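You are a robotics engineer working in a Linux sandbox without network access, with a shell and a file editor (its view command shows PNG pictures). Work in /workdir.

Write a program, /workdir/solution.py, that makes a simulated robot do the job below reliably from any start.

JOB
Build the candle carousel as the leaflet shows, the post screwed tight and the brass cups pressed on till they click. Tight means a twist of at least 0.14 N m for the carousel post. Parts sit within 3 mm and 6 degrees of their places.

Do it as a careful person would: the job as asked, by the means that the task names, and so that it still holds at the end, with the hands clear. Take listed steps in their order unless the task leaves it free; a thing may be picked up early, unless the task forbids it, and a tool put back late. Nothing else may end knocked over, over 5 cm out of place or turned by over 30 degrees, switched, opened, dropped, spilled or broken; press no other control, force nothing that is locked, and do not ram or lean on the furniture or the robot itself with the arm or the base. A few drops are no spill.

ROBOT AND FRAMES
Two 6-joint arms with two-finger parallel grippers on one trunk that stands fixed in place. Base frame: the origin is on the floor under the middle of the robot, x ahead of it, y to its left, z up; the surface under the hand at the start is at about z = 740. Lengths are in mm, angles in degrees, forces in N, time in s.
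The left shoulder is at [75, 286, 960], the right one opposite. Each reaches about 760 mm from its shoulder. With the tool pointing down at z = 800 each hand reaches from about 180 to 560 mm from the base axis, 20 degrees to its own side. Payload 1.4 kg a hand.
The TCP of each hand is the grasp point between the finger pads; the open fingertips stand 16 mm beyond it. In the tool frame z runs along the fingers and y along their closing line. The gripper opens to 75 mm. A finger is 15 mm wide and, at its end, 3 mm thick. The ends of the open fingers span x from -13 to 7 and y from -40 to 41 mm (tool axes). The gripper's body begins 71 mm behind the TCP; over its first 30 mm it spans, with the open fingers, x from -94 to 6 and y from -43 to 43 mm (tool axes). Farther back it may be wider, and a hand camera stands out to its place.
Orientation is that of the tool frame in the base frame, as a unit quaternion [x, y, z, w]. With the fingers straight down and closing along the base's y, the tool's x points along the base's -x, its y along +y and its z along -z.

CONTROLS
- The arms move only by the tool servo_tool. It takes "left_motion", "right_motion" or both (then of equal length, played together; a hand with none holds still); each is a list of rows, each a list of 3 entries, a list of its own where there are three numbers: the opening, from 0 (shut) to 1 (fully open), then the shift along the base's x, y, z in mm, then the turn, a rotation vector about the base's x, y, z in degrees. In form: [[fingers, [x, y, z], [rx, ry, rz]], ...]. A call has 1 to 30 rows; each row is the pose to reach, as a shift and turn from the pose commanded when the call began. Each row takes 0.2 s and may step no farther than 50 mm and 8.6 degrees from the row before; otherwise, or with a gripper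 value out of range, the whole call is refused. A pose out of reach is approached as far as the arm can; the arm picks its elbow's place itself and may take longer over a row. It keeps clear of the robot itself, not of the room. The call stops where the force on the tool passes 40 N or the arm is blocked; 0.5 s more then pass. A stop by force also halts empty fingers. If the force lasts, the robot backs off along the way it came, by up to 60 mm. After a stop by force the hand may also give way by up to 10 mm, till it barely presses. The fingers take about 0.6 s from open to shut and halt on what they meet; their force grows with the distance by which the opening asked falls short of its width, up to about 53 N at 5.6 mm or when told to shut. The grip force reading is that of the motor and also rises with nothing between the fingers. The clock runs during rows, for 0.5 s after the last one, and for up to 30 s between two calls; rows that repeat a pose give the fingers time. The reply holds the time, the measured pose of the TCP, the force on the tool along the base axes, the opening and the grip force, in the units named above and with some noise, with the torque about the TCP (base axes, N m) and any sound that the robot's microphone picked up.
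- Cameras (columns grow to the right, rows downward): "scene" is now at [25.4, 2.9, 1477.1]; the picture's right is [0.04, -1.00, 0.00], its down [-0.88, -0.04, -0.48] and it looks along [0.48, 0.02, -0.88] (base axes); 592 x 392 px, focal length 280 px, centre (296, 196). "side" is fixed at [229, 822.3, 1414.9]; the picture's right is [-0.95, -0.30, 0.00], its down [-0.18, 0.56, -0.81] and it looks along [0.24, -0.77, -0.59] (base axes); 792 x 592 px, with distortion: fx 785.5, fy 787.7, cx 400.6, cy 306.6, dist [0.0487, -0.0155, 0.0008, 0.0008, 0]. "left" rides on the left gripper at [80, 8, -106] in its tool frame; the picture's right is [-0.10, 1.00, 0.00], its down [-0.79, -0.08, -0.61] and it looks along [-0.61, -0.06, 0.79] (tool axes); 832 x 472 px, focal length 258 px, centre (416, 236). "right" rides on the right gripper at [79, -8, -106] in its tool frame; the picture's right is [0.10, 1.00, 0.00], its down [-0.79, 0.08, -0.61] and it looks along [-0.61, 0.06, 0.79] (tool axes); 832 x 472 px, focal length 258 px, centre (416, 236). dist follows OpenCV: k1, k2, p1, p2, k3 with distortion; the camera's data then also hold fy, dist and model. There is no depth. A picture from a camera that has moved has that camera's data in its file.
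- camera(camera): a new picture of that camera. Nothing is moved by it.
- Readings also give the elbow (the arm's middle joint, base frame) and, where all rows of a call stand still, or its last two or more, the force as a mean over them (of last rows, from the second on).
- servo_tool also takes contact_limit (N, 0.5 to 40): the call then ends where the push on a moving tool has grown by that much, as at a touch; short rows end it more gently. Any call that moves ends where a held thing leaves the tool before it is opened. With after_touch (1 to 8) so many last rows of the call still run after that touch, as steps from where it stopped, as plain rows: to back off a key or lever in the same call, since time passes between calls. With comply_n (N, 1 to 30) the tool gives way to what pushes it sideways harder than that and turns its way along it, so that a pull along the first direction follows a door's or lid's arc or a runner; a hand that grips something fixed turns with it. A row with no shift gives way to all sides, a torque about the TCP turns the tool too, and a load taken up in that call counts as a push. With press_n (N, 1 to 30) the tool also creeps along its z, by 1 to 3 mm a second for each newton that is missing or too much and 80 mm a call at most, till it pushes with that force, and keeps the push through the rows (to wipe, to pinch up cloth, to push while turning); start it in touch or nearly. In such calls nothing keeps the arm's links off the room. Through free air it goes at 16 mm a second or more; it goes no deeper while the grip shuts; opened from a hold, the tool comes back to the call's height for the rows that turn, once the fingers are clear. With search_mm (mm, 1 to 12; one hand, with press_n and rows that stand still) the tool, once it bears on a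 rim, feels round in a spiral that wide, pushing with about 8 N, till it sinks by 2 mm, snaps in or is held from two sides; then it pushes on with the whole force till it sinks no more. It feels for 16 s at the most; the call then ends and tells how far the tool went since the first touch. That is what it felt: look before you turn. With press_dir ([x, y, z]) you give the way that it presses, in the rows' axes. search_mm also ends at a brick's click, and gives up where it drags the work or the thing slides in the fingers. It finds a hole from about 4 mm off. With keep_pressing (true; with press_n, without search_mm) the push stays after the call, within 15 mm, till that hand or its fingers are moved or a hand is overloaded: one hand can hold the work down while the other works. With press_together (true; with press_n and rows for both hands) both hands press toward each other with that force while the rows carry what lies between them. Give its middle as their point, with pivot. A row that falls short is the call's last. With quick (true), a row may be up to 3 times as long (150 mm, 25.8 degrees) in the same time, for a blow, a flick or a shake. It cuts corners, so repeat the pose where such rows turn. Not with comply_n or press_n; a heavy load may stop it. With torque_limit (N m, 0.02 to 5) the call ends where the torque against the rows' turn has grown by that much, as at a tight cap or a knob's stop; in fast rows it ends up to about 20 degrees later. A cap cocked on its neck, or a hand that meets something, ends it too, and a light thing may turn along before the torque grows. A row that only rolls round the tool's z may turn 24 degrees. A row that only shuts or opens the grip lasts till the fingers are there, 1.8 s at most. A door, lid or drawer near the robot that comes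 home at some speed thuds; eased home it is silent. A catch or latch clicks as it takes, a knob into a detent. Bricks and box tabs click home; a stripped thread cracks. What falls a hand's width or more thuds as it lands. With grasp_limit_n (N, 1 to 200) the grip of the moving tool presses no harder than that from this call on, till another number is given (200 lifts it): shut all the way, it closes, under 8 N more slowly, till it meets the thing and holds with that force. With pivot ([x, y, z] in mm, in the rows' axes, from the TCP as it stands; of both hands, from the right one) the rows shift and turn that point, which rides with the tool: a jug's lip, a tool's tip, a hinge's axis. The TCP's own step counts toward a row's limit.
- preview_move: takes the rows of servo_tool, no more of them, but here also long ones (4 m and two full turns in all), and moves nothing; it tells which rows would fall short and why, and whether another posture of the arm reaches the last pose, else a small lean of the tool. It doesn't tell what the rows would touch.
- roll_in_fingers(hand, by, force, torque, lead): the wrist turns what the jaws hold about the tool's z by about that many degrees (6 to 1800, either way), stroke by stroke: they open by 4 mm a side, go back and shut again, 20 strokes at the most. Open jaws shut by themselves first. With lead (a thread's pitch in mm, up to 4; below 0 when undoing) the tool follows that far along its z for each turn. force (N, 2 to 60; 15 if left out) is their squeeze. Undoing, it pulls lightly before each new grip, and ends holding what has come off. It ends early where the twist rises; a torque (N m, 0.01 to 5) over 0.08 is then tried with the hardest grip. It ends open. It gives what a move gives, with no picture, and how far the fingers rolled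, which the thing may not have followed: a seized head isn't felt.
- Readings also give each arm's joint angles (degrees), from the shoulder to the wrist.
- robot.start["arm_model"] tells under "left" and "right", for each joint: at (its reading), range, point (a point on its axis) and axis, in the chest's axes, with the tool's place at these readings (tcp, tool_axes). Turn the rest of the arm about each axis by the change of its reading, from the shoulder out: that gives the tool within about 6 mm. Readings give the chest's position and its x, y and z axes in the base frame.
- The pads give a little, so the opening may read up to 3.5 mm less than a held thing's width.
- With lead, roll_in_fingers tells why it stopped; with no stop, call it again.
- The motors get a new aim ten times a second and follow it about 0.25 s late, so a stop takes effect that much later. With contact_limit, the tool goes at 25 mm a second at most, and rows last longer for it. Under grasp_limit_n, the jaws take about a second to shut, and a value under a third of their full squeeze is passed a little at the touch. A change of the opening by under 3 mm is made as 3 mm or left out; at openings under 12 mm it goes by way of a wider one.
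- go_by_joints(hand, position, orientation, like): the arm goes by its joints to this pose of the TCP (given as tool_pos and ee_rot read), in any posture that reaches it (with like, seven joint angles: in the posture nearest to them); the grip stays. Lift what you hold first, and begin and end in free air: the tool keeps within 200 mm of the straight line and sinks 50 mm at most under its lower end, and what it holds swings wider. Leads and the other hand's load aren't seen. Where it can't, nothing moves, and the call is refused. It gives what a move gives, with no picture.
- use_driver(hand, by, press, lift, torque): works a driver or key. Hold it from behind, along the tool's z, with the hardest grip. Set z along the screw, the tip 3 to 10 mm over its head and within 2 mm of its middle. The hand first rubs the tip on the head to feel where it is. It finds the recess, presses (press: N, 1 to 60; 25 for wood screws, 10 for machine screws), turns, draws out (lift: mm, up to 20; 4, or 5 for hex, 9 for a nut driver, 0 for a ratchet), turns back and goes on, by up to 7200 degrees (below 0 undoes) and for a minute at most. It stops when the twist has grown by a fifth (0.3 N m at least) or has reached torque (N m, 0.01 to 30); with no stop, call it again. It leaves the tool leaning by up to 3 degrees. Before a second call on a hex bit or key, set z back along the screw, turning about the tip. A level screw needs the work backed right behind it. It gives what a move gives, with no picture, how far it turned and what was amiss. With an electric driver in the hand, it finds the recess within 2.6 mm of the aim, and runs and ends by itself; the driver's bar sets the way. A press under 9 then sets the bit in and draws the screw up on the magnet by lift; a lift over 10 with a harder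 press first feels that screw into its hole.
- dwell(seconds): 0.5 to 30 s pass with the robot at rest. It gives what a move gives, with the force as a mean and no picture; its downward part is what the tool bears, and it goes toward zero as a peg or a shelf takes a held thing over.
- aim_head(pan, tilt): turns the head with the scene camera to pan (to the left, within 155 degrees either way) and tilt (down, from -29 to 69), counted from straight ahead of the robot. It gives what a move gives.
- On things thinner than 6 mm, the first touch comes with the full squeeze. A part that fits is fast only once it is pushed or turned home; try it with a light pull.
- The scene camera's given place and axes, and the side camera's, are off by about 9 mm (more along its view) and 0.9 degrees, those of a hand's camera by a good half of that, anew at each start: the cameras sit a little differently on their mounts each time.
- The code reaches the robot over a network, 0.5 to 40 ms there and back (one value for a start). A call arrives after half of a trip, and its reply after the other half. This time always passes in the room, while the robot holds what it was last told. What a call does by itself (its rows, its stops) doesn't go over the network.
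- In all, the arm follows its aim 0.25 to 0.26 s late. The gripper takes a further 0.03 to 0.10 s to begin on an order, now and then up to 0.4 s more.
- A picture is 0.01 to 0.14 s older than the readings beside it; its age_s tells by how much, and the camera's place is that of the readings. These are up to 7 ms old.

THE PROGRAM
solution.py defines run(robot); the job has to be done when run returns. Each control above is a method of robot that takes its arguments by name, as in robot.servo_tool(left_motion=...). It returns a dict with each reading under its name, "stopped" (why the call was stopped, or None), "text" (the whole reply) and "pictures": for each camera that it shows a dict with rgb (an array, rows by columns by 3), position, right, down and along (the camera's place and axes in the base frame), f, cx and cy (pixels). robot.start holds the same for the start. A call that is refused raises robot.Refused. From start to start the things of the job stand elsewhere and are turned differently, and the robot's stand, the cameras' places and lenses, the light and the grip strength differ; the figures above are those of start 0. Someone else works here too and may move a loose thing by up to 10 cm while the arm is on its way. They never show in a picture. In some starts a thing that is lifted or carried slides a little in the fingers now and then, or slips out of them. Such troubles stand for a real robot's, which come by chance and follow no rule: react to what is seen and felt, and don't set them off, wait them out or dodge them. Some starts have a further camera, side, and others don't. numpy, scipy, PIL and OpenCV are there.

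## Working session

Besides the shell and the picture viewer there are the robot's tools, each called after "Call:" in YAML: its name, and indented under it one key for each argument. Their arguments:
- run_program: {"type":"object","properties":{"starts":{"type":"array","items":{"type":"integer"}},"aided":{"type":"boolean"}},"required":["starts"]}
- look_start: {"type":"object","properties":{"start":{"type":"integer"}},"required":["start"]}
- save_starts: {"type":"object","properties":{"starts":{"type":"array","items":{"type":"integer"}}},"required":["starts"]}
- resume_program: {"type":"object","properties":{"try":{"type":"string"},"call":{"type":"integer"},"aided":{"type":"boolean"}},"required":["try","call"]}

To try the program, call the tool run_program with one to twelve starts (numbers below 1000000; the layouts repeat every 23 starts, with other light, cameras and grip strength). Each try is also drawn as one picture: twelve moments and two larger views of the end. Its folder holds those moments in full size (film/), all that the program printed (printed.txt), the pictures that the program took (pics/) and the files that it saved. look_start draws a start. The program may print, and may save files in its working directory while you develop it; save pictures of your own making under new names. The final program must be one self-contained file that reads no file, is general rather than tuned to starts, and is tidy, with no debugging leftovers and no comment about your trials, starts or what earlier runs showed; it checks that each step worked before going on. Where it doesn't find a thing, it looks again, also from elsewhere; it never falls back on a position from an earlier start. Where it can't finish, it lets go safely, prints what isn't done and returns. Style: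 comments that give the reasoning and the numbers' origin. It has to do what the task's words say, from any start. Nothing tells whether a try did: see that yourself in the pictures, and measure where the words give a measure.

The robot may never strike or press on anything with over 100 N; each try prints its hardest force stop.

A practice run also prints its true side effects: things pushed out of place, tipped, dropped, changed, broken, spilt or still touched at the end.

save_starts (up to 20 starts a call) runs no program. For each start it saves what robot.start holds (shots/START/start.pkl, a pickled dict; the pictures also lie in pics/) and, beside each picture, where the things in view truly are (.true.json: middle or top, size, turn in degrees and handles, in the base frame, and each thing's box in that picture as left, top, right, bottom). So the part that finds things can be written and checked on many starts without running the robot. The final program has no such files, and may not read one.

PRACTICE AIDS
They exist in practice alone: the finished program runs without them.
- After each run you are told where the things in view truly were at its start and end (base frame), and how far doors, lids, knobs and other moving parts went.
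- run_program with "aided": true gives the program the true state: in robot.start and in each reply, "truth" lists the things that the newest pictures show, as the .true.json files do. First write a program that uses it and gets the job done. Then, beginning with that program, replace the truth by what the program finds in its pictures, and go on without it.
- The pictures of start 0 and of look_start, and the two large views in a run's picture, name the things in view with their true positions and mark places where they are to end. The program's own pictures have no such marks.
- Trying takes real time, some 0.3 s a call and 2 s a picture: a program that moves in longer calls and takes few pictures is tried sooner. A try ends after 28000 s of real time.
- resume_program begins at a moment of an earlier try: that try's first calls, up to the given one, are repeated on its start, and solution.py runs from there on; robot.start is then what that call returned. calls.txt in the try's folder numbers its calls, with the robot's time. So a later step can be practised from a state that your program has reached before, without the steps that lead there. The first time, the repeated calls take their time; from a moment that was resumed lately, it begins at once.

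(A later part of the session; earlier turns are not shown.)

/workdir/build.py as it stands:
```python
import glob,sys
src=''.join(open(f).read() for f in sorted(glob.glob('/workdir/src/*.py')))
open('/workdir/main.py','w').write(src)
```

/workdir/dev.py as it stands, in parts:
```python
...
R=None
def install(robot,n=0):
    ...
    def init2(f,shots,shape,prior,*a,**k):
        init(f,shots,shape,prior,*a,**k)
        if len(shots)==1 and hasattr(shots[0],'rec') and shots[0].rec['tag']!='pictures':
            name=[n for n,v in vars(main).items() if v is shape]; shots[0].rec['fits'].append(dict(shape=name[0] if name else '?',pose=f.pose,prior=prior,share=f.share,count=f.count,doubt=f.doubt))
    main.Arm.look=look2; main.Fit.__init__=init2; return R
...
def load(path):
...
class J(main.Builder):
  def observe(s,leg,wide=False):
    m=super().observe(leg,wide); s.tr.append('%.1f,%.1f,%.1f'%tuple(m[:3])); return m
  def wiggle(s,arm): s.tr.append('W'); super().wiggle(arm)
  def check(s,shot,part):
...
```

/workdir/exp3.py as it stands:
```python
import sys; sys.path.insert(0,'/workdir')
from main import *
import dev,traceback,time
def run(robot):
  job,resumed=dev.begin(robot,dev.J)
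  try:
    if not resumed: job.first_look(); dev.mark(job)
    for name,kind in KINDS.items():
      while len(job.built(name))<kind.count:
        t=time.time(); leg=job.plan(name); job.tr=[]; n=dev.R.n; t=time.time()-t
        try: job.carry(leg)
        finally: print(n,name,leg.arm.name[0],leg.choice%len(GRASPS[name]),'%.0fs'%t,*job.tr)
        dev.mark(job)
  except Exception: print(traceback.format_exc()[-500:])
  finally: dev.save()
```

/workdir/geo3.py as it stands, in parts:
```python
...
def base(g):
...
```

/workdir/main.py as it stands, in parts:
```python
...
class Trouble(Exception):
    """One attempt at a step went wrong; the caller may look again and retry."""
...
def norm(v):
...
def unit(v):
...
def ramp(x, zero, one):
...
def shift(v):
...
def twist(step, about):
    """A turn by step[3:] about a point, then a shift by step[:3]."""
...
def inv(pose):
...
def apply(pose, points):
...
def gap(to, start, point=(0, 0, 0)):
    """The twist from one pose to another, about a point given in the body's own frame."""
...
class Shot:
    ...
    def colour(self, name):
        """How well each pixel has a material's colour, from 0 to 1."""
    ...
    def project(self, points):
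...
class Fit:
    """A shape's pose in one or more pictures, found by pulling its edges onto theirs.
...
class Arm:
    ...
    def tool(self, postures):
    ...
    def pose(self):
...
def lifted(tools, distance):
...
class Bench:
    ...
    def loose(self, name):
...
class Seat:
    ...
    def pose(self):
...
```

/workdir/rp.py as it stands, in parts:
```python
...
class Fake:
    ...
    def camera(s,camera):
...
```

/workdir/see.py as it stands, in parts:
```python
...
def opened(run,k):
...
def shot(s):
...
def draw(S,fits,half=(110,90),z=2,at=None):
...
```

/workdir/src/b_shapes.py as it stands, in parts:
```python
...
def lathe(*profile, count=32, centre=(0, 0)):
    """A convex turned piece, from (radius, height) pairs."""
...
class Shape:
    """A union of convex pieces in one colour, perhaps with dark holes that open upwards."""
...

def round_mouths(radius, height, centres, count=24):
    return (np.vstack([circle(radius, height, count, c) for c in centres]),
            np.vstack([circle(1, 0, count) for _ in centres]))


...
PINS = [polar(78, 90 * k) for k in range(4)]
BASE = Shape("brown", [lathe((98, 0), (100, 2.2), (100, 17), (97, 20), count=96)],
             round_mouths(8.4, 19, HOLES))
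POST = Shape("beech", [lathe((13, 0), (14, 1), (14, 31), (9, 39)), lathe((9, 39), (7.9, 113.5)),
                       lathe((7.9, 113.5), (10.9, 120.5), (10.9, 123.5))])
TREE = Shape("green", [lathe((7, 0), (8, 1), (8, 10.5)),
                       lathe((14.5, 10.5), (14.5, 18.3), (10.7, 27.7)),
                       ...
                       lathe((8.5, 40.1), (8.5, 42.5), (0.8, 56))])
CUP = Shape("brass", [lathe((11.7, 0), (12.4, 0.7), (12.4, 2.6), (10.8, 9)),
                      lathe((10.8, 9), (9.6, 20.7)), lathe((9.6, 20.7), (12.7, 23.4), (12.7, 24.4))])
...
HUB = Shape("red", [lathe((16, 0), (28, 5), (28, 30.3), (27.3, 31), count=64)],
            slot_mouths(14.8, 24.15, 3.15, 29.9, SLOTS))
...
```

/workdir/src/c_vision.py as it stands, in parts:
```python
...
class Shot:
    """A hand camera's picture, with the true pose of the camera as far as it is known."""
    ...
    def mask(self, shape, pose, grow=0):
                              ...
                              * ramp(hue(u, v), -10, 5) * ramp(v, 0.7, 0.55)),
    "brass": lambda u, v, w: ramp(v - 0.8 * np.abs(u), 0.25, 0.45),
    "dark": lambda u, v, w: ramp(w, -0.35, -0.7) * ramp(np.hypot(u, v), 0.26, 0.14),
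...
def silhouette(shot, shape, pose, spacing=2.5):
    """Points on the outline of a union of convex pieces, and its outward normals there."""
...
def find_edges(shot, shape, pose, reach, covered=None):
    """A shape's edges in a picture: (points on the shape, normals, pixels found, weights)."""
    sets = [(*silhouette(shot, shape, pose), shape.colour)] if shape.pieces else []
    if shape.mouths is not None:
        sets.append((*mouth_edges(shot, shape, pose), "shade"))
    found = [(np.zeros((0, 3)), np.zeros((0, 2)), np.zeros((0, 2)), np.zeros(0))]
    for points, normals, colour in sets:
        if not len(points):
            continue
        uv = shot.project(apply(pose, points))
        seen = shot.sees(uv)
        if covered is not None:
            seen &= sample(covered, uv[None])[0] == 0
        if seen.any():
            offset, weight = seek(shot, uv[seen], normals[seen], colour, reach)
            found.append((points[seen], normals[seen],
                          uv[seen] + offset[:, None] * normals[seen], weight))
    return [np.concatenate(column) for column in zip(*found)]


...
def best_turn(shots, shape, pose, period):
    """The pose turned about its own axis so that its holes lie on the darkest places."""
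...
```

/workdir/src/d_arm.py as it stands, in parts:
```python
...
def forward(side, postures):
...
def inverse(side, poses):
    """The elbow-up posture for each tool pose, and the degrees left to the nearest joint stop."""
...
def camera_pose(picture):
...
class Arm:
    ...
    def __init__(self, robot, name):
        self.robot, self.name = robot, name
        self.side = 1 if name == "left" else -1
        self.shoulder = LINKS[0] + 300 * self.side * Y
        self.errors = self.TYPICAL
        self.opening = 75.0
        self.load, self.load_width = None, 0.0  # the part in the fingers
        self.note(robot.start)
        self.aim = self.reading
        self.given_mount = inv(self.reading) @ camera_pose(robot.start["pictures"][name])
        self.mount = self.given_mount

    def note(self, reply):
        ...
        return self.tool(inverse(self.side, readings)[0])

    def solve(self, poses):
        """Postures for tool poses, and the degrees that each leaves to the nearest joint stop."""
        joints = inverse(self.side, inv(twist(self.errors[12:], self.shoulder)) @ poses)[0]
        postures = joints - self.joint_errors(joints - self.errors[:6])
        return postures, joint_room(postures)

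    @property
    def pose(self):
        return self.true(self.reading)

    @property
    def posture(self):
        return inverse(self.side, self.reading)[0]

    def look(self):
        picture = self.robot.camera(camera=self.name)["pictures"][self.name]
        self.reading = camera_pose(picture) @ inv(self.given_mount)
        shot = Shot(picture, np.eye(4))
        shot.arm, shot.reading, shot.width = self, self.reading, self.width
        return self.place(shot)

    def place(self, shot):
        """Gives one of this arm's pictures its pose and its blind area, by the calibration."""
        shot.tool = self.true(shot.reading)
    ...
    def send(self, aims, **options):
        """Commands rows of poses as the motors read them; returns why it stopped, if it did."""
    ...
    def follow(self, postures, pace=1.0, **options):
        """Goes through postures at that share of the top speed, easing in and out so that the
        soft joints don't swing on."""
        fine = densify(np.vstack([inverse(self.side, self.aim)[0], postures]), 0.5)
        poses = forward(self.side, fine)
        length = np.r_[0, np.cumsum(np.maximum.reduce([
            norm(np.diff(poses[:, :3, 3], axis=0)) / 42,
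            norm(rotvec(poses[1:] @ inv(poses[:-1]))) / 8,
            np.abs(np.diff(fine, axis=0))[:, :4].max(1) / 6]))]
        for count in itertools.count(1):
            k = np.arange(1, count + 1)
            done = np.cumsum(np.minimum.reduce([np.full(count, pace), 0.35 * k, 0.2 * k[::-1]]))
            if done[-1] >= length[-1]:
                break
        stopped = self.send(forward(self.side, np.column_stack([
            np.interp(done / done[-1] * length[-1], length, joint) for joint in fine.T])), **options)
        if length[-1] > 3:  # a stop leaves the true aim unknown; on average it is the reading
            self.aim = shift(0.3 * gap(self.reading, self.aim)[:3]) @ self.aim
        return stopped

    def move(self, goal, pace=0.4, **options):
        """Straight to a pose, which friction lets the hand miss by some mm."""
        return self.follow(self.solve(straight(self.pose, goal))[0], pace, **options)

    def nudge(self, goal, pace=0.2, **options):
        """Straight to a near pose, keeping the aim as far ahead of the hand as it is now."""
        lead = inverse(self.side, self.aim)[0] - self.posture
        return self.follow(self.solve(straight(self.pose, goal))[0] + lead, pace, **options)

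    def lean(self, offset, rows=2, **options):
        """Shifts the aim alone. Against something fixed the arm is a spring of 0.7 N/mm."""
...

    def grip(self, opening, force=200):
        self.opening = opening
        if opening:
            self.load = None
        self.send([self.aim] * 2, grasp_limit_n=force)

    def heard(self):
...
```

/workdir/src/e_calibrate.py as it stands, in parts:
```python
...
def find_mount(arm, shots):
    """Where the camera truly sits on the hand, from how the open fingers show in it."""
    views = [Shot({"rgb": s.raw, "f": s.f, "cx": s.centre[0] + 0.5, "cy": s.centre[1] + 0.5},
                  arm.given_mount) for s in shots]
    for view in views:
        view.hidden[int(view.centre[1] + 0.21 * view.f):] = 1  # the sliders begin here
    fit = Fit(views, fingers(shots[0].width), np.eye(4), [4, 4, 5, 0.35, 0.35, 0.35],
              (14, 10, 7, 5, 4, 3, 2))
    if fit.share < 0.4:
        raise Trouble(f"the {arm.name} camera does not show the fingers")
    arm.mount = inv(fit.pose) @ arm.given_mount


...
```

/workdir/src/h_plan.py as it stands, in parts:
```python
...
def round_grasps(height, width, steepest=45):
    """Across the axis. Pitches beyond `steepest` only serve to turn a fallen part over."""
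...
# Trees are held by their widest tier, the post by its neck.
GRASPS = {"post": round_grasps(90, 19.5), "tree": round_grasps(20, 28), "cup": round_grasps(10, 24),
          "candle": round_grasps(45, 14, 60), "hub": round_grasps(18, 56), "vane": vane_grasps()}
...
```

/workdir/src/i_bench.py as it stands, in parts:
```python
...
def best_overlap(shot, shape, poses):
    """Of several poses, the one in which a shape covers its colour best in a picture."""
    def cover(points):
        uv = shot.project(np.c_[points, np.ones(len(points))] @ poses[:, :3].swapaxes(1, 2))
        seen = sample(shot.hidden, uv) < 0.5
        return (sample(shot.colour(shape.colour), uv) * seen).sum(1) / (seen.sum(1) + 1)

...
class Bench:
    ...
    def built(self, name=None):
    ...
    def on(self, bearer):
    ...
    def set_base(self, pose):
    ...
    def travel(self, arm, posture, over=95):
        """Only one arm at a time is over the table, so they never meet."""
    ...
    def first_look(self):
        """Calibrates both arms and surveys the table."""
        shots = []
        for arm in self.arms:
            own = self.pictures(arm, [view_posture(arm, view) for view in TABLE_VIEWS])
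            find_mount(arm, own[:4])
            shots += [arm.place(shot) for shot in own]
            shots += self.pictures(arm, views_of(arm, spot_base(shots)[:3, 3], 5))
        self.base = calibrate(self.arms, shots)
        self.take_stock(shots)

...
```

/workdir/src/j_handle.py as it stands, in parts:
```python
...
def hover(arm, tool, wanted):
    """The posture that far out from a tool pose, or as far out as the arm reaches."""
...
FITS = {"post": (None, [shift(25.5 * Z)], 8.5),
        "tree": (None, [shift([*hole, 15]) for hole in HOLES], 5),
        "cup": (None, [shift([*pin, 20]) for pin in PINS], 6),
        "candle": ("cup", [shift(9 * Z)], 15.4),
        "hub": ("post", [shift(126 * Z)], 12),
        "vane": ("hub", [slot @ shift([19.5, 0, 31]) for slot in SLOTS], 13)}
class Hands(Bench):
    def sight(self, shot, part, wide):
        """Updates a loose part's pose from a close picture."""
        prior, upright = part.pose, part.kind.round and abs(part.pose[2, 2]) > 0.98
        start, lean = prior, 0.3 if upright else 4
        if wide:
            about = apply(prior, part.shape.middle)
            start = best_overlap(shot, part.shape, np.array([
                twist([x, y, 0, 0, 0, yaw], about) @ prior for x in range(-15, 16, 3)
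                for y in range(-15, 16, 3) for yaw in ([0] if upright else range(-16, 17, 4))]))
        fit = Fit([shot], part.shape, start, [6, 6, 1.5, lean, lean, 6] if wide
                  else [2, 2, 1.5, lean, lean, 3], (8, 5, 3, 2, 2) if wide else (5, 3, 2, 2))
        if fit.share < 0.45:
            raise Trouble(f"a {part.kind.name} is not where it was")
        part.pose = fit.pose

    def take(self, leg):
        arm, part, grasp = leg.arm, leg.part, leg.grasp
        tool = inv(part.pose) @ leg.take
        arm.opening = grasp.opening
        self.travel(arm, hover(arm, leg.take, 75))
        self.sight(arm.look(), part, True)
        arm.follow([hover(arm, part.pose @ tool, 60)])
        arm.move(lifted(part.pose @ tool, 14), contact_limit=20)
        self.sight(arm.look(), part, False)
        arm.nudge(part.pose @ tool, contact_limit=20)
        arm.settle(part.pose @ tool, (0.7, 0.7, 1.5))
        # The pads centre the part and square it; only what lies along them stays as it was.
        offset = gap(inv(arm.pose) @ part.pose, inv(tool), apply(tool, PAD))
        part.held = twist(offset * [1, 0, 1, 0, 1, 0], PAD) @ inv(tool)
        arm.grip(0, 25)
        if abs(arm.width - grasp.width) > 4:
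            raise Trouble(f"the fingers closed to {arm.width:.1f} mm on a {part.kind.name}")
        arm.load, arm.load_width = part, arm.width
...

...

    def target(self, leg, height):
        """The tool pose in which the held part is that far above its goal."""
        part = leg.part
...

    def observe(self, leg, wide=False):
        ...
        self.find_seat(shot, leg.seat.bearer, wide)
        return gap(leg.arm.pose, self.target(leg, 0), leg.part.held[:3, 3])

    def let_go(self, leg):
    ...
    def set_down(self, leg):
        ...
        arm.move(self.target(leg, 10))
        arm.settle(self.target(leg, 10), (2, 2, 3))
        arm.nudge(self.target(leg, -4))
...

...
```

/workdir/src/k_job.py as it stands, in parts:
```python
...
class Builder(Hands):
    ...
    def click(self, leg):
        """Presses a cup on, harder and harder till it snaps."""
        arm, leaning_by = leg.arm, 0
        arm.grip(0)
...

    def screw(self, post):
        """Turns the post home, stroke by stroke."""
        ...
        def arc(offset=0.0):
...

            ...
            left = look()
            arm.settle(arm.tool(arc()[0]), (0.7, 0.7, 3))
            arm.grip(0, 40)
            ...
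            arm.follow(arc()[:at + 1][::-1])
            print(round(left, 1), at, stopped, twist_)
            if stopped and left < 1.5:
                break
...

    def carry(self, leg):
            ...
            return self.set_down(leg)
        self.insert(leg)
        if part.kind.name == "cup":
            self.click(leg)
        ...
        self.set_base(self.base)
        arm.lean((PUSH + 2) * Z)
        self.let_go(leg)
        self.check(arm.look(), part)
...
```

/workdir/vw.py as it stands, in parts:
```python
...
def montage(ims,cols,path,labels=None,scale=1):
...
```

View /workdir/v/a.png

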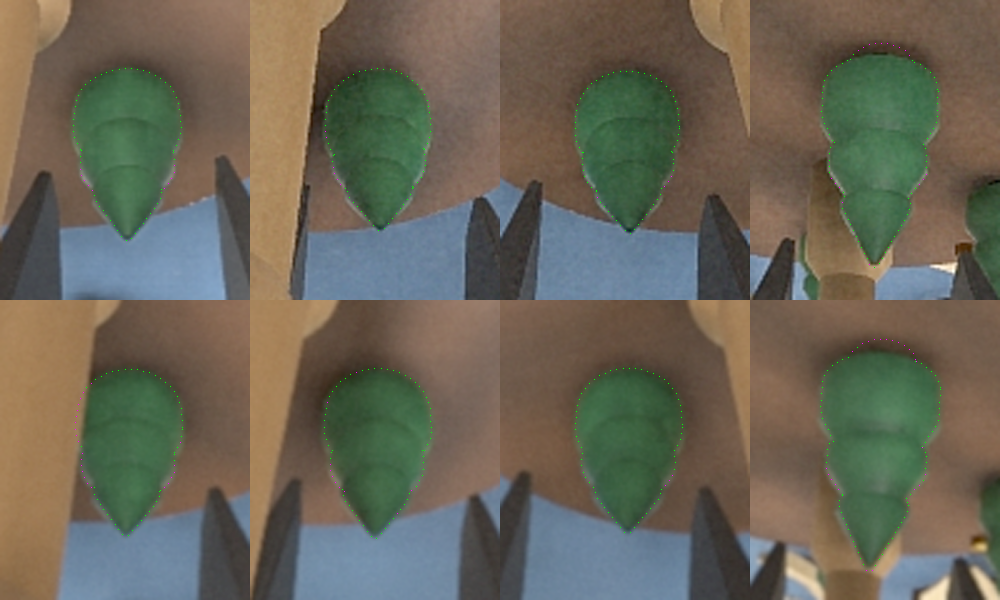

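```bash
cd /workdir && python - <<'EOF'
s=open('src/b_shapes.py').read()
i=s.index('TREE = Shape'); j=s.index('CUP = Shape')
s=s[:i]+'''TREE = Shape("green", [lathe((7, 0), (8, 1), (8, 8.5)),
                       lathe((14.3, 8.5), (14.3, 15.7), (9.3, 25.7)),
                       lathe((11.7, 25.7), (11.7, 30.6), (5.9, 38.1)),
                       lathe((8.1, 38.1), (8.1, 39.6), (0.8, 54.2))])
'''+s[j:]
open('src/b_shapes.py','w').write(s)
s=open('src/h_plan.py').read().replace('round_grasps(20, 28)','round_grasps(16, 28.5)'); open('src/h_plan.py','w').write(s)
EOF
python build.py; cat > f6.py <<'EOF'
from pf import *
import see,vw,dev
ims=[]
for k,n,i in ((0,366,1),(3,315,0)):
    D=see.opened(18,k); s=D['by'][n]; S=see.shot(s); j=dev.load(f'runs/018_start{k}/ck_50.pkl'); j2=dev.load(f'runs/018_start{k}/ck_{n-2}.pkl')
    p=min(j.loose('cup'),key=lambda p:norm(p.pose[:3,3]-s['fits'][0]['pose'][:3,3])).pose; print(p[:3,3],s['fits'][0]['prior'][:3,3],s['fits'][0]['pose'][:3,3],S.tool[:3,3],j.base[:3,3],j2.base[:3,3])
    c=apply(p,[0,0,12]); ims.append(see.draw(S,[(CUP,p)],(40,40),4,c)); u=np.int32(S.project(c))
    f=Fit([S],BASE,j2.base,[5,5,5,1,1,2]); print('base',f.share,gap(f.pose,j2.base))
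    for m in (S.colour('brass'),S.hidden): ims.append(cv2.resize(np.uint8(np.dstack([m[u[1]-40:u[1]+40,u[0]-40:u[0]+40]]*3)*255),None,fx=4,fy=4))
    print(np.array([l[u[1]-22:u[1]+14:3,u[0]] for l in S.logs]))
vw.montage(ims,3,'v/a.png')
EOF
python f6.py
```

```text
[ 348.7 -175.4  739.9] [ 354.7 -175.4  739.9] [ 358.7 -173.4  740.1] [ 347.1 -175.7  836.8] [449.2  -4.  740. ] [445.    2.  740.6]
base 0.6907894736842105 [ 1.  -0.9 -0.   0.1 -0.3  0.1]
[[ 0.   0.   0.   0.   0.1  0.3  0.3  0.5  0.5  0.5  0.5  0.5]
 [ 0.6  0.6  0.6  0.4  0.5  0.9  0.9  1.7  2.2  2.   2.1  2.1]
 [-0.9 -0.8 -0.8 -0.8 -0.6 -0.1 -0.2 -0.4 -0.5 -0.2  0.   0.1]]
[ 376.1 -208.5  739.8] [ 382.1 -208.5  739.8] [ 386.8 -207.1  740. ] [ 373.9 -207.3  836.9] [384.1 -41.  740. ] [383.6 -41.  740.7]
base 0.4697508896797153 [ 1.9 -0.2 -1.   0.2 -0.5 -5. ]
[[-0.1  0.  -0.  -0.   0.   0.2  0.3  0.5  0.5  0.5  0.5  0.5]
 [ 0.2  0.6  0.6  0.5  0.4  0.7  0.9  1.8  2.   2.3  2.3  2.5]
 [-0.9 -0.9 -0.9 -0.9 -0.8 -0.2 -0.1 -0.5 -0.5 -0.4 -0.2 -0.1]]
```

View /workdir/v/a.png

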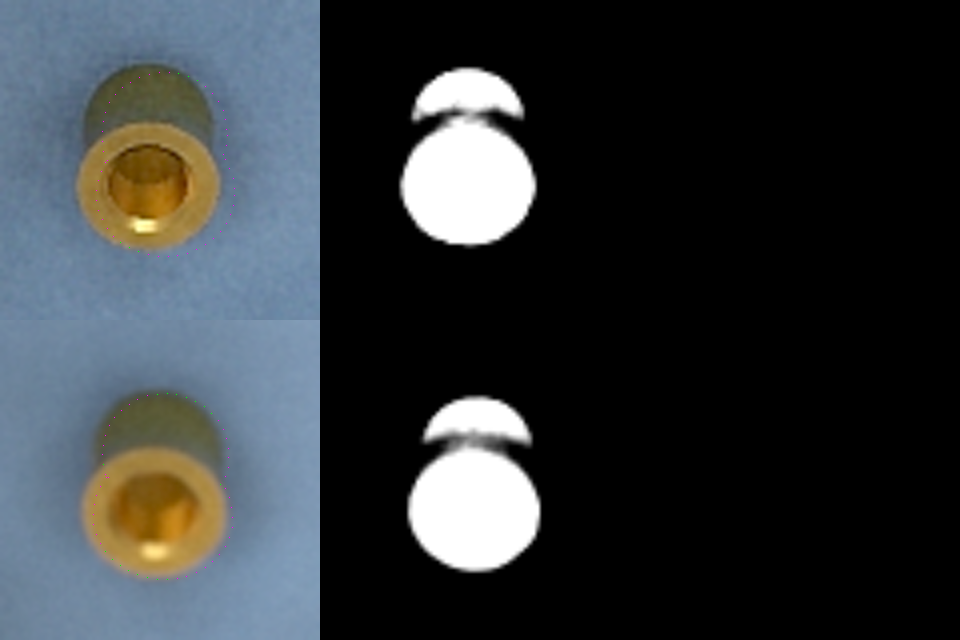

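```bash
cd /workdir && cat > ed.py <<'EOF'
"development only: small editing helpers"
def sub(f,a,b):
    f='/workdir/src/'+f; s=open(f).read(); assert s.count(a)==1,(f,a,s.count(a)); open(f,'w').write(s.replace(a,b))
def between(f,a,b,new):
    f='/workdir/src/'+f; s=open(f).read(); assert s.count(a)==1,(f,a,s.count(a)); i=s.index(a); j=s.index(b,i+1) if b else len(s); open(f,'w').write(s[:i]+new+s[j:])
EOF
python - <<'EOF'
from ed import *
sub('c_vision.py','''    "brass": lambda u, v, w: ramp(v - 0.8 * np.abs(u), 0.25, 0.45),''','''    "brass": lambda u, v, w: ramp(v - 0.8 * np.abs(u) + 0.18 * ramp(w, -0.5, -0.7), 0.25, 0.45),''')
sub('b_shapes.py','''def round_mouths(''','''class Group:
    """Shapes that move as one body: the first in its own frame, the others at poses on it."""

    def __init__(self, shape, others):
        self.middle, self.first, self.others = shape.middle, shape, others


def round_mouths(''')
sub('b_shapes.py','''POST = Shape(''','''PIN = Shape("brass", [lathe((3.9, 0), (3.9, 4), (3.1, 6.1), count=16)])
POST = Shape(''')
sub('c_vision.py','''    sets = [(*silhouette(''','''    if isinstance(shape, Group):
        covered = np.zeros(shot.hidden.shape, np.uint8) if covered is None else covered.copy()
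        found = []
        for member, at in sorted(shape.others, key=lambda other: norm(
                apply(pose @ other[1], other[0].middle) - shot.eye[:3, 3])):
            points, *rest = find_edges(shot, member, pose @ at, reach, covered)
            found.append((apply(at, points), *rest))
            covered |= shot.mask(member, pose @ at, 1)
        found.append(find_edges(shot, shape.first, pose, reach, covered))
        return [np.concatenate(column) for column in zip(*found)]
    sets = [(*silhouette(''')
between('d_arm.py','''        stopped = self.send(forward(self.side, np.column_stack([''','''    def move(''','''        return self.send(forward(self.side, np.column_stack([
            np.interp(done / done[-1] * length[-1], length, joint) for joint in fine.T])), **options)

''')
between('d_arm.py','''    def nudge(''','''    def grip(''','''    def lean(self, *offsets, rows=3, **options):
        """Shifts the aim through offsets from where it is now. In free air the hand follows to
        within a mm or two; against something fixed the arm is a spring of about 0.7 N/mm."""
        corners = np.vstack([np.zeros(3), *offsets]) @ self.pose[:3, :3] @ self.reading[:3, :3].T
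        return self.send([shift(step) @ self.aim for a, b in zip(corners, corners[1:])
                          for step in np.linspace(a, b, rows + 1)[1:]], **options)

    def settle(self, goal, within, tries=3):
        """Moves the aim by what is missing till the hand is there."""
        for _ in range(tries):
            miss = goal[:3, 3] - self.pose[:3, 3]
            if (np.abs(miss) < within).all() or self.lean(np.clip(0.8 * miss, -5, 5), rows=2):
                return

    def relax(self, lead):
        """Stops pushing: `lead` is what it was in free air."""
        self.follow([self.posture + lead], 0.3)

''')
sub('d_arm.py','''    def look(self):
        picture = self.robot.camera(camera=self.name)["pictures"][self.name]
''','''    @property
    def lead(self):
        """How far each joint's aim is ahead of it."""
        return inverse(self.side, self.aim)[0] - self.posture

    def look(self):
        picture = self.robot.camera(camera=self.name)["pictures"][self.name]
        if len(self.mounts) < 7:  # one rounded reading is 0.4 mm off, the median of seven isn't
            self.mounts.append(gap(inv(self.reading) @ camera_pose(picture), self.given_mount))
''')
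sub('d_arm.py','''        self.mount = self.given_mount
''','''        self.mount, self.mounts = self.given_mount, []
''')
sub('e_calibrate.py','''    views = [Shot(''','''    old = arm.given_mount
    arm.given_mount = twist(np.median(arm.mounts, axis=0), old[:3, 3]) @ old
    for shot in shots:
        shot.reading = shot.reading @ old @ inv(arm.given_mount)
    views = [Shot(''')
sub('e_calibrate.py','for s in shots]\n    for view','for s in shots[:4]]\n    for view')
sub('i_bench.py','find_mount(arm, own[:4])','find_mount(arm, own)')
between('j_handle.py','''        start, lean = prior, 0.3 if upright else 4''','''        if fit.share < 0.45:''','''        lean = 0.3 if upright else 4
        fit = Fit([shot], part.shape, prior, [3, 3, 1.5, lean, lean, 4], (6, 4, 3, 2))
        if wide and fit.share < 0.9:
            about = apply(prior, part.shape.middle)
            start = best_overlap(shot, part.shape, np.array([
                twist([x, y, 0, 0, 0, yaw], about) @ prior for x in range(-15, 16, 3)
                for y in range(-15, 16, 3) for yaw in ([0] if upright else range(-16, 17, 4))]))
            fit = max(fit, Fit([shot], part.shape, start, [6, 6, 1.5, lean, lean, 6]),
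                      key=lambda fit: fit.share)
''')
sub('j_handle.py','''        arm.nudge(part.pose @ tool, contact_limit=20)
        arm.settle(part.pose @ tool, (0.7, 0.7, 1.5))''','''        arm.settle(lifted(part.pose @ tool, 14), (1.5, 1.5, 4))
        arm.lean(gap(part.pose @ tool, arm.pose)[:3], rows=5, contact_limit=20)
        arm.settle(part.pose @ tool, (1.2, 1.2, 1.5))''')
between('j_handle.py','''    def cover(''','''    def target(''','''    def group(self, bearer=None):
        """The base, or a part on it, with all that it bears; the rotor turns by itself."""
        others = [(part.shape, inv(self.on(bearer)) @ part.pose) for part in self.built()
                  if (part.seat.bearer is bearer if bearer else part.kind.name not in ("hub", "vane"))]
        if bearer:
            return Group(bearer.shape, others)
        taken = [cup.seat.number for cup in self.built("cup")]
        return Group(BASE, others + [(PIN, shift([*pin, 20])) for k, pin in enumerate(PINS)
                                     if k not in taken])

    def find_seat(self, shot, bearer, wide):
        """Updates the base and the part that bears a seat."""
        load = shot.arm.load
        cover = (shot.mask(load.shape, shot.tool @ load.held, 1) if load
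                 else np.zeros(shot.hidden.shape, np.uint8))
        rotor = sum(shot.mask(p.shape, p.pose, 2) for p in self.built("hub") + self.built("vane"))
        fit = Fit([shot], self.group(), self.base,
                  [5, 5, 3, 0.5, 0.5, 3] if wide else [2, 2, 2, 0.3, 0.3, 1],
                  (10, 6, 4, 3, 2) if wide else (4, 3, 2), covered=[cover + rotor])
        if fit.share < 0.4:
            raise Trouble("the base is not where it was")
        self.set_base(fit.pose)
        if bearer:
            start, spin = bearer.pose, 0.1
            if bearer.kind.name == "hub":
                start, spin = best_turn([shot], HUB, bearer.pose, 60), 20
            fit = Fit([shot], self.group(bearer), bearer.pose, [0.7, 0.7, 0.5, 0.5, 0.5, spin],
                      (4, 3, 2), start=start, covered=[cover])
            bearer.home = inv(self.on(bearer.seat.bearer)) @ fit.pose
            self.set_base(self.base)

''')
sub('j_handle.py','''        return gap(leg.arm.pose, self.target(leg, 0), leg.part.held[:3, 3])
''','''        return (leg.arm.pose @ leg.part.held - leg.seat.pose)[:3, 3]
''')
between('j_handle.py','''        arm.settle(self.target(leg, 10), (2, 2, 3))''',None,'''        lead = arm.lead
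        arm.lean(gap(self.target(leg, -7), arm.pose)[2] * Z, rows=6)
        arm.relax(lead)
        part.pose = arm.pose @ part.held
        self.let_go(leg)

    def insert(self, leg):
        """Lowers the held part into its seat; returns the lead with which the arm floats.

        Friction and play let each move miss by about a mm, which is as much as the chamfers
        forgive. So a part that lands on the rim is looked at and drawn across to its seat.
        """
        arm, depth = leg.arm, FITS[leg.part.kind.name][2]
        self.travel(arm, hover(arm, self.target(leg, 0), depth + 35))
        self.observe(leg, True)
        error = np.zeros(3)
        for _ in range(5):
            arm.move(self.target(leg, depth + 12), 0.3)
            for k in range(4):
                miss = self.observe(leg) - error
                if k == 3 or norm(miss[:2]) < 0.8 and miss[2] < depth + 6:
                    break
                arm.lean((depth + 4) * Z - miss)
            lead = arm.lead
            arm.lean((depth + 2) * Z - miss, (depth - PUSH) * Z - miss, rows=4)
            for k in range(3):
                miss = self.observe(leg)
                if miss[2] - error[2] < depth - 2.5:
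                    arm.lean((arm.reading - arm.aim)[2, 3] * Z - (miss[2] + 8) * Z, rows=5)
                    if self.observe(leg)[2] < 2.5:
                        return lead
                    break
                # One picture leaves the distance open by a mm or so; the touch settles it.
                sight = leg.seat.pose[:3, 3] + depth * Z - (arm.pose @ arm.mount)[:3, 3]
                error = sight / sight[2] * np.clip(miss[2] - depth, -1.5, 1.5)
                if k < 2:
                    self.drag(arm, (error - miss) * [1, 1, 0])
            arm.relax(lead)
            arm.lean(8 * Z)
        raise Trouble(f"a {leg.part.kind.name} does not go into its seat")

    def drag(self, arm, way):
        """Draws a part over a rim, further than it has to go by what friction holds back."""
        far, side = way + 4 * unit(way), np.cross(Z, unit(way))
        arm.lean(*[far * k / 6 + (-1) ** k * side for k in range(1, 7)], way, rows=1)


PUSH = 12.0
''')
sub('k_job.py','        self.insert(leg)\n','        lead = self.insert(leg)\n')
sub('k_job.py','        arm.lean((PUSH + 2) * Z)\n','        arm.relax(lead)\n')
between('k_job.py','''        arm, leaning_by = leg.arm, 0''','''    def screw(''','''        leg.arm.grip(0)
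        for step in (16, 8, 8, 8, 6, 6):
            stopped = leg.arm.lean(-step * Z)
            if "snap" in leg.arm.heard() or "click" in leg.arm.heard():
                return
            if stopped:
                break
        raise Trouble("a cup did not click")

''')
sub('k_job.py','arm.settle(arm.tool(arc()[0]), (0.7, 0.7, 3))','arm.settle(arm.tool(arc()[0]), (1, 1, 3))')
sub('k_job.py','            print(round(left, 1), at, stopped, twist_)\n','')
s=open('dev.py').read()
s=s.replace("def wiggle(s,arm): s.tr.append('W'); super().wiggle(arm)","def drag(s,arm,way): s.tr.append('D'); super().drag(arm,way)\n  def click(s,leg):\n    n=R.n\n    try: super().click(leg)\n    finally: s.tr.append('click %d %s'%(R.n-n-1,leg.arm.force))")
s=s.replace("name=[n for n,v in vars(main).items() if v is shape]","name=[n for n,v in vars(main).items() if v is getattr(shape,'first',shape)]")
open('dev.py','w').write(s)
EOF
python build.py; cp exp3.py solution.py; python -c "import dev"
```

```text
(no output)
```

Call:
run_program:
  starts: [0,3]

```text
start 0: the program ran to its end; ended at 354 s after 197 calls; force stops 0; side effects: cr tree3 is still touched; picture: runs/022_start0/film.png
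truly, at the start (base frame, mm): carousel base middle [450.0, -5.0, 757.0], turned -90.0 degrees; red taper candle middle [557.0, -210.0, 785.0], turned -109.0 degrees; wax fir tree middle [638.0, -260.0, 768.0], turned -90.0 degrees; red taper candle middle [543.0, -253.0, 785.0], turned -109.0 degrees; wax fir tree middle [297.0, -108.0, 768.0], turned -113.0 degrees; red taper candle middle [528.0, -295.0, 785.0], turned -109.0 degrees; wax fir tree middle [343.0, -280.0, 768.0], turned -18.0 degrees; red taper candle middle [513.0, -338.0, 785.0], turned -109.0 degrees; wax fir tree middle [286.0, -190.0, 768.0], turned 25.0 degrees; rotor hub middle [422.0, 332.0, 755.0], turned -119.0 degrees; rotor vane middle [468.0, 157.0, 746.0], turned -61.0 degrees; rotor vane middle [612.0, 233.0, 750.0], turned 79.0 degrees; rotor vane middle [264.0, 71.0, 750.0], turned 62.0 degrees; rotor vane middle [290.0, 250.0, 750.0], turned 170.0 degrees; rotor vane middle [623.0, 94.0, 750.0], turned -125.0 degrees; rotor vane middle [577.0, 379.0, 750.0], turned 65.0 degrees
truly, at the end (base frame, mm): carousel base middle [394.0, -115.0, 757.0], turned -93.0 degrees; red taper candle middle [557.0, -210.0, 785.0], turned -109.0 degrees; wax fir tree middle [638.0, -260.0, 768.0], turned -90.0 degrees; red taper candle middle [543.0, -253.0, 785.0], turned -109.0 degrees; wax fir tree middle [434.0, -80.0, 783.0], turned -45.0 degrees; red taper candle middle [528.0, -295.0, 785.0], turned -109.0 degrees; wax fir tree middle [343.0, -280.0, 768.0], turned -18.0 degrees; red taper candle middle [513.0, -338.0, 785.0], turned -109.0 degrees; wax fir tree middle [412.0, 35.0, 803.0], turned 50.0 degrees; rotor hub middle [422.0, 332.0, 755.0], turned -119.0 degrees; rotor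 vane middle [468.0, 157.0, 746.0], turned -61.0 degrees; rotor vane middle [612.0, 233.0, 750.0], turned 79.0 degrees; rotor vane middle [264.0, 71.0, 750.0], turned 62.0 degrees; rotor vane middle [290.0, 250.0, 750.0], turned 170.0 degrees; rotor vane middle [623.0, 94.0, 750.0], turned -125.0 degrees; rotor vane middle [577.0, 379.0, 750.0], turned 65.0 degrees
50 post r 5 1s 0.2,5.2,44.3 -3.4,1.8,19.4 1.1,-1.1,16.2 1.2,-2.0,12.2 1.3,-1.4,12.1 -0.4,-0.4,-0.3 -0.5,-0.4,-0.2 chk [-0.2 -0.2  0.1] 0.97
149 tree l 4 2s 0.7,-1.7,20.0 -1.0,-0.2,0.8 -1.2,-0.0,1.8 -1.3,0.2,6.0 0.5,-0.3,11.2 0.1,-0.1,6.1 D -0.8,0.3,0.9 -0.6,0.3,0.9 chk [1.2 0.  0.4] 0.85
182 tree l 7 2s
, line 1539, in insert
    self.observe(leg, True)
    ~~~~~~~~~~~~^^^^^^^^^^^
  File "/workdir/dev.py", line 43, in observe
    m=super().observe(leg,wide); s.tr.append('%.1f,%.1f,%.1f'%tuple(m[:3])); return m
  File "/workdir/main.py", line 1512, in observe
    self.find_seat(shot, leg.seat.bearer, wide)
    ~~~~~~~~~~~~~~^^^^^^^^^^^^^^^^^^^^^^^^^^^^^
  File "/workdir/main.py", line 1491, in find_seat
    raise Trouble("the base is not where it was")
main.Trouble: the base is not where it was

start 3: the program ran to its end; ended at 356 s after 200 calls; force stops 0; side effects: none; picture: runs/022_start3/film.png
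truly, at the start (base frame, mm): carousel base middle [384.0, -41.0, 757.0], turned -90.0 degrees; red taper candle middle [467.0, -265.0, 785.0], turned -88.0 degrees; wax fir tree middle [224.0, -106.0, 768.0], turned -147.0 degrees; red taper candle middle [469.0, -310.0, 785.0], turned -88.0 degrees; wax fir tree middle [536.0, -315.0, 768.0], turned -125.0 degrees; red taper candle middle [471.0, -355.0, 785.0], turned -88.0 degrees; wax fir tree middle [328.0, -180.0, 768.0], turned 99.0 degrees; red taper candle middle [472.0, -400.0, 785.0], turned -88.0 degrees; wax fir tree middle [368.0, -295.0, 768.0], turned 103.0 degrees; rotor hub middle [298.0, 212.0, 755.0], turned -80.0 degrees; rotor vane middle [424.0, 291.0, 750.0], turned -41.0 degrees; rotor vane middle [203.0, -41.0, 750.0], turned 158.0 degrees; rotor vane middle [546.0, 97.0, 750.0], turned 80.0 degrees; rotor vane middle [384.0, 128.0, 764.0], turned -90.0 degrees; rotor vane middle [440.0, 128.0, 764.0], turned -90.0 degrees; rotor vane middle [562.0, 265.0, 750.0], turned -157.0 degrees
truly, at the end (base frame, mm): carousel base middle [374.0, -29.0, 757.0], turned -91.0 degrees; red taper candle middle [467.0, -265.0, 785.0], turned -88.0 degrees; wax fir tree middle [224.0, -106.0, 768.0], turned -147.0 degrees; red taper candle middle [469.0, -310.0, 785.0], turned -88.0 degrees; wax fir tree middle [560.0, -274.0, 753.0], turned 69.0 degrees; red taper candle middle [471.0, -355.0, 785.0], turned -88.0 degrees; wax fir tree middle [337.0, 10.0, 783.0], turned 161.0 degrees; red taper candle middle [472.0, -400.0, 785.0], turned -88.0 degrees; wax fir tree middle [411.0, -68.0, 783.0], turned 90.0 degrees; rotor hub middle [298.0, 212.0, 755.0], turned -80.0 degrees; rotor vane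 middle [424.0, 291.0, 750.0], turned -41.0 degrees; rotor vane middle [203.0, -41.0, 750.0], turned 158.0 degrees; rotor vane middle [546.0, 97.0, 750.0], turned 80.0 degrees; rotor vane middle [384.0, 128.0, 764.0], turned -90.0 degrees; rotor vane middle [440.0, 128.0, 764.0], turned -90.0 degrees; rotor vane middle [562.0, 265.0, 750.0], turned -157.0 degrees
50 post r 6 1s -0.5,0.7,41.8 -1.7,-1.2,22.3 -0.3,0.0,11.9 -0.6,-0.4,-1.2 -0.6,-0.5,-1.1 chk [-0.5 -0.4  0.4] 0.97
151 tree r 3 2s 3.1,0.5,43.4 2.1,-0.9,18.8 0.3,0.2,8.9 -0.2,-0.3,0.5 -0.3,-0.4,0.6 chk [ 0.2  0.4 -0.8] 0.87
175 tree r 3 2s 2.4,-2.5,44.0 2.5,-2.4,19.6 -0.4,0.4,9.4 -0.5,0.2,0.4 -0.8,0.2,0.6 chk [-0.4 -0.8 -0.3] 0.88
198 tree r 4 1s
Traceback (most recent call last):
  File "solution.py", line 11, in run
    try: job.carry(leg)
         ~~~~~~~~~^^^^^
  File "/workdir/main.py", line 1660, in carry
    self.take(leg)
    ~~~~~~~~~^^^^^
  File "/workdir/main.py", line 1443, in take
    self.sight(arm.look(), part, True)
    ~~~~~~~~~~^^^^^^^^^^^^^^^^^^^^^^^^
  File "/workdir/main.py", line 1435, in sight
    raise Trouble(f"a {part.kind.name} is not where it was")
main.Trouble: a tree is not where it was
```

```bash
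cd /workdir && python lg.py 22 0 146 198 60 | cut -c1-170 | awk '$1<166 || $1>179'; echo; python lg.py 22 3 190 200 60 | cut -c1-170;  python see.py 22 0 | tail -16 | cut -c1-160
```

```text
146 l 2x o0 [ 2.4 -1.   0.4]  t281.8 [445.4  -5.4 867.3] F [-0.3  1.5  0.5] Mz -0.01 w 18.7 
147 l 2x o45 [0. 0. 0.] {'grasp_limit_n': 200} t282.9 [447.   -5.8 868.5] F [-0.9  0.2 -1.6] Mz 0.0 w 44.8 
148 l 16x o45 [-0.9 -2.4 -1.9]  t286.7 [446.2  -8.5 865.6] F [-1.4  0.6 -0.8] Mz 0.04 w 44.8 
149 l 14x o45 [ 0.1  0.5 54.7]  t288.4 [445.5  -7.3 894.3] F [ 0.5  0.1 -0.1] Mz 0.03 w 44.8 left hand out of reach, approached as far as the arm can: ro
150 l 29x o42 [-153.3 -104.9  -72.1]  t297.0 [ 292.8 -113.1  828.7] F [0.  0.5 0.5] Mz 0.0 w 41.8 
152 l 2x o42 [ -0.4   2.4 -14.5]  t297.9 [ 291.8 -111.1  814. ] F [-0.6 -0.1  0.4] Mz 0.03 w 41.8 
153 l 4x o42 [ -0.8  -0.5 -46. ] {'contact_limit': 20} t300.3 [ 291.  -111.6  765.5] F [-2.8  3.7  0.6] Mz -0.04 w 41.8 
155 l 2x o42 [0.9 1.1 4.9]  t301.3 [ 291.  -110.   766.3] F [-0.2 -0.6 -0.6] Mz 0.02 w 41.8 
156 l 2x o42 [ 0.9 -0.2  5. ]  t302.2 [ 290.9 -109.2  769.4] F [ 0.  -0.3 -0.3] Mz 0.01 w 41.8 
157 l 2x o42 [ 1.  -0.8  5. ]  t303.2 [ 291.8 -109.   774.4] F [ 0.3  0.6 -0.3] Mz 0.0 w 41.8 
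158 l 5x o42 [ 0.3 -1.3  0. ] {'contact_limit': 20} t304.7 [ 292.7 -111.8  777.7] F [-0.4  0.8 -0.4] Mz -0.01 w 41.8 
159 l 2x o42 [-0.4  1.1 -2.7]  t305.6 [ 293.1 -111.2  776.3] F [ 0.3 -1.5  0.2] Mz -0.04 w 41.8 
160 l 2x o42 [-0.7  0.7 -1.5]  t306.6 [ 292.3 -110.2  773.6] F [ 0.4 -1.3  0.4] Mz -0.01 w 41.8 
161 l 2x o0 [0. 0. 0.] {'grasp_limit_n': 25} t308.7 [ 293.  -109.5  774.7] F [0.3 1.5 1. ] Mz 0.02 w 27.7 
162 l 4x o0 [-0.7  1.1  6. ]  t310.1 [ 291.  -106.   774.3] F [-2.4  1.9 -0.9] Mz 0.01 w 27.7 
163 l 23x o0 [192.  139.8  20. ]  t315.4 [485.1  29.4 802.9] F [ 2.6 -1.4  0.6] Mz -0.02 w 27.7 
165 l 4x o0 [ -1.5   0.5 -24.5]  t316.8 [483.8  31.2 783.3] F [-4.5  2.6  2.6] Mz -0.01 w 27.7 
180 l 2x o38 [0. 0. 0.] {'grasp_limit_n': 200} t329.1 [484.5  31.  784. ] F [-2.1  1.9 -0.9] Mz 0.02 w 38.7 
181 l 6x o38 [-2.   1.3 17.7]  t330.8 [482.6  32.6 794.8] F [ 1.3  0.1 -0.1] Mz 0.02 w 38.7 
183 l 21x o42 [-204.7 -221.4   24.7]  t337.8 [ 279.4 -190.1  828.4] F [ 0.2 -1.4  0.5] Mz 0.02 w 42.7 
185 l 2x o42 [  0.3   1.7 -14. ]  t338.9 [ 279.5 -188.   813.4] F [-0.3 -0.6  0. ] Mz -0.03 w 42.7 
186 l 4x o42 [ -0.8  -0.4 -46. ] {'contact_limit': 20} t341.2 [ 279.1 -188.3  768.6] F [-0.1  0.   0.5] Mz 0.01 w 42.7 
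188 l 2x o42 [ 1.  -0.6  5. ]  t342.2 [ 278.9 -187.6  768.9] F [-0.6  0.2 -0.8] Mz 0.02 w 42.7 
189 l 2x o42 [ 0.7 -1.2  5. ]  t343.2 [ 279.4 -188.   771. ] F [ 0.4  0.1 -1.3] Mz -0.01 w 42.7 
190 l 2x o42 [ 0.4 -0.8  5. ]  t344.1 [ 279.7 -188.   774.8] F [-0.5  0.4  0.4] Mz 0.01 w 42.7 
191 l 5x o42 [ 0.2 -1.2  0.2] {'contact_limit': 20} t345.6 [ 280.  -190.5  777. ] F [ 0.3  0.1 -0.3] Mz 0.04 w 42.7 
192 l 2x o42 [ 0.   1.  -1.6]  t346.6 [ 280.9 -190.   776.9] F [-0.6  0.8  0.4] Mz 0.0 w 42.7 
193 l 2x o42 [-0.7  0.6 -1.5]  t347.5 [ 280.1 -190.   776.4] F [ 0.4 -0.4  0.1] Mz -0.01 w 42.7 
194 l 2x o0 [0. 0. 0.] {'grasp_limit_n': 25} t349.2 [ 281.9 -188.8  776. ] F [ 1.4 -3.9  0. ] Mz 0.03 w 28.1 
195 l 4x o0 [1.2 2.1 5.1]  t350.6 [ 280.5 -186.7  776.3] F [ 0.6 -1.5  0.7] Mz 0.0 w 28.1 
196 l 15x o0 [125.  224.4  20.7]  t354.1 [406.9  36.  804.5] F [-0.8 -0.1 -0.2] Mz -0.02 w 28.1 

191 r 8x o0 [ -0.6  -0.8 -16.3]  t346.9 [410.7 -71.8 783.7] F [-0.4 -1.   2.8] Mz -0.02 w 28.1 
193 r 5x o0 [0.  0.  0.3]  t348.5 [410.9 -72.1 783.9] F [ 1.2 -0.7  3. ] Mz 0.02 w 28.1 
195 r 1x o0 [0.7 0.3 6.7]  t349.3 [410.7 -72.  784. ] F [-0.5 -1.2  0.7] Mz 0.02 w 28.1 
196 r 2x o38 [0. 0. 0.] {'grasp_limit_n': 200} t350.4 [410.  -72.2 782.7] F [-0.3  0.   0.1] Mz 0.02 w 38.1 
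197 r 5x o38 [ 2.  -1.5 40.6]  t352.0 [410.1 -73.8 818.1] F [-0.2  0.  -0.9] Mz 0.03 w 38.1 
199 r 12x o42 [ 126.7 -240.9   19.2]  t356.0 [ 538.9 -314.3  844.4] F [ 0.  -0.7  0.7] Mz -0.02 w 43.0 
131 l look BASE 0.92/440 [-1.3 -0.   0.1  0.1  0.1 -0.4] POST 0.92/149 [-0.  -0.2 -0.7 -0.3  0.1  0. ]
141 l look BASE 0.91/438 [ 1.4  0.   0.  -0.1 -0.2  0.1] POST 0.91/149 [-0.  -0.2 -0.9 -0.3  0.1  0. ]
151 l take TREE 0.93/67 [-0.2  2.5  0.5  0.   0.  -0.5]
154 l take TREE 0.91/100 [ 0.2  0.8  0.5  0.1 -0.2 -0.8]
164 l observe TREE 0.83/64 [ 1.7  0.3  1.8  0.1  0.2 -0. ] BASE 0.92/448 [ 0.7  0.4  0.6 -0.5  0.   0.1]
166 l observe TREE 0.94/65 [-0.3  0.   0.2 -0.1  1.1 -0. ] BASE 0.92/404 [ 0.6  0.3 -0.1 -0.1  0.2  0.2]
168 l observe TREE 0.95/66 [-0.1 -0.   0.  -0.   0.2 -0. ] BASE 0.93/408 [-0.2  0.1  0.3  0.1 -0.1 -0.1]
170 l observe TREE 0.92/66 [ 0.1  0.  -0.1  0.  -0.1 -0. ] BASE 0.91/430 [-0.3 -0.2  0.4  0.   0.  -0. ]
172 l observe TREE 0.88/65 [-0.1  0.   0.1  0.1 -0.2 -0. ] BASE 0.92/455 [ 0.1  0.4 -0.4 -0.1 -0.1 -0. ]
174 l observe TREE 0.88/65 [-0.   0.   0.1  0.  -0.1 -0. ] BASE 0.95/433 [-0.1 -0.4 -1.   0.1  0.   0. ]
176 l observe TREE 0.95/65 [-0.  -0.1  0.2 -0.1  0.3 -0. ] BASE 0.94/407 [ 0.4  0.6  0.4  0.   0.  -0. ]
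178 l observe TREE 0.92/65 [ 0.1  0.1 -0.   0.1 -0.1 -0. ] BASE 0.93/406 [-0.7 -1.3 -1.  -0.   0.  -0.1]
182 l carry BASE 0.90/512 [ 0.6  0.7  2.  -0.1 -0.1 -0. ] TREE 0.85/84 [-0.3 -0.   1.2  0.   0.4  0. ]
184 l take TREE 0.76/91 [ 0.6  1.8  1.  -0.  -0.   0.1] TREE 0.76/91 [ 0.6  1.9  1.1 -0.  -0.   0.4]
187 l take TREE 0.65/103 [ 0.6 -0.7  0.3  0.  -0.  -0.1]
197 l observe TREE 0.79/81 [ 0.3 -0.2  1.   0.3  0.3  0. ] BASE 0.02/361 [-4.   2.5 -2.1 -0.  -0.1  0.7]
```

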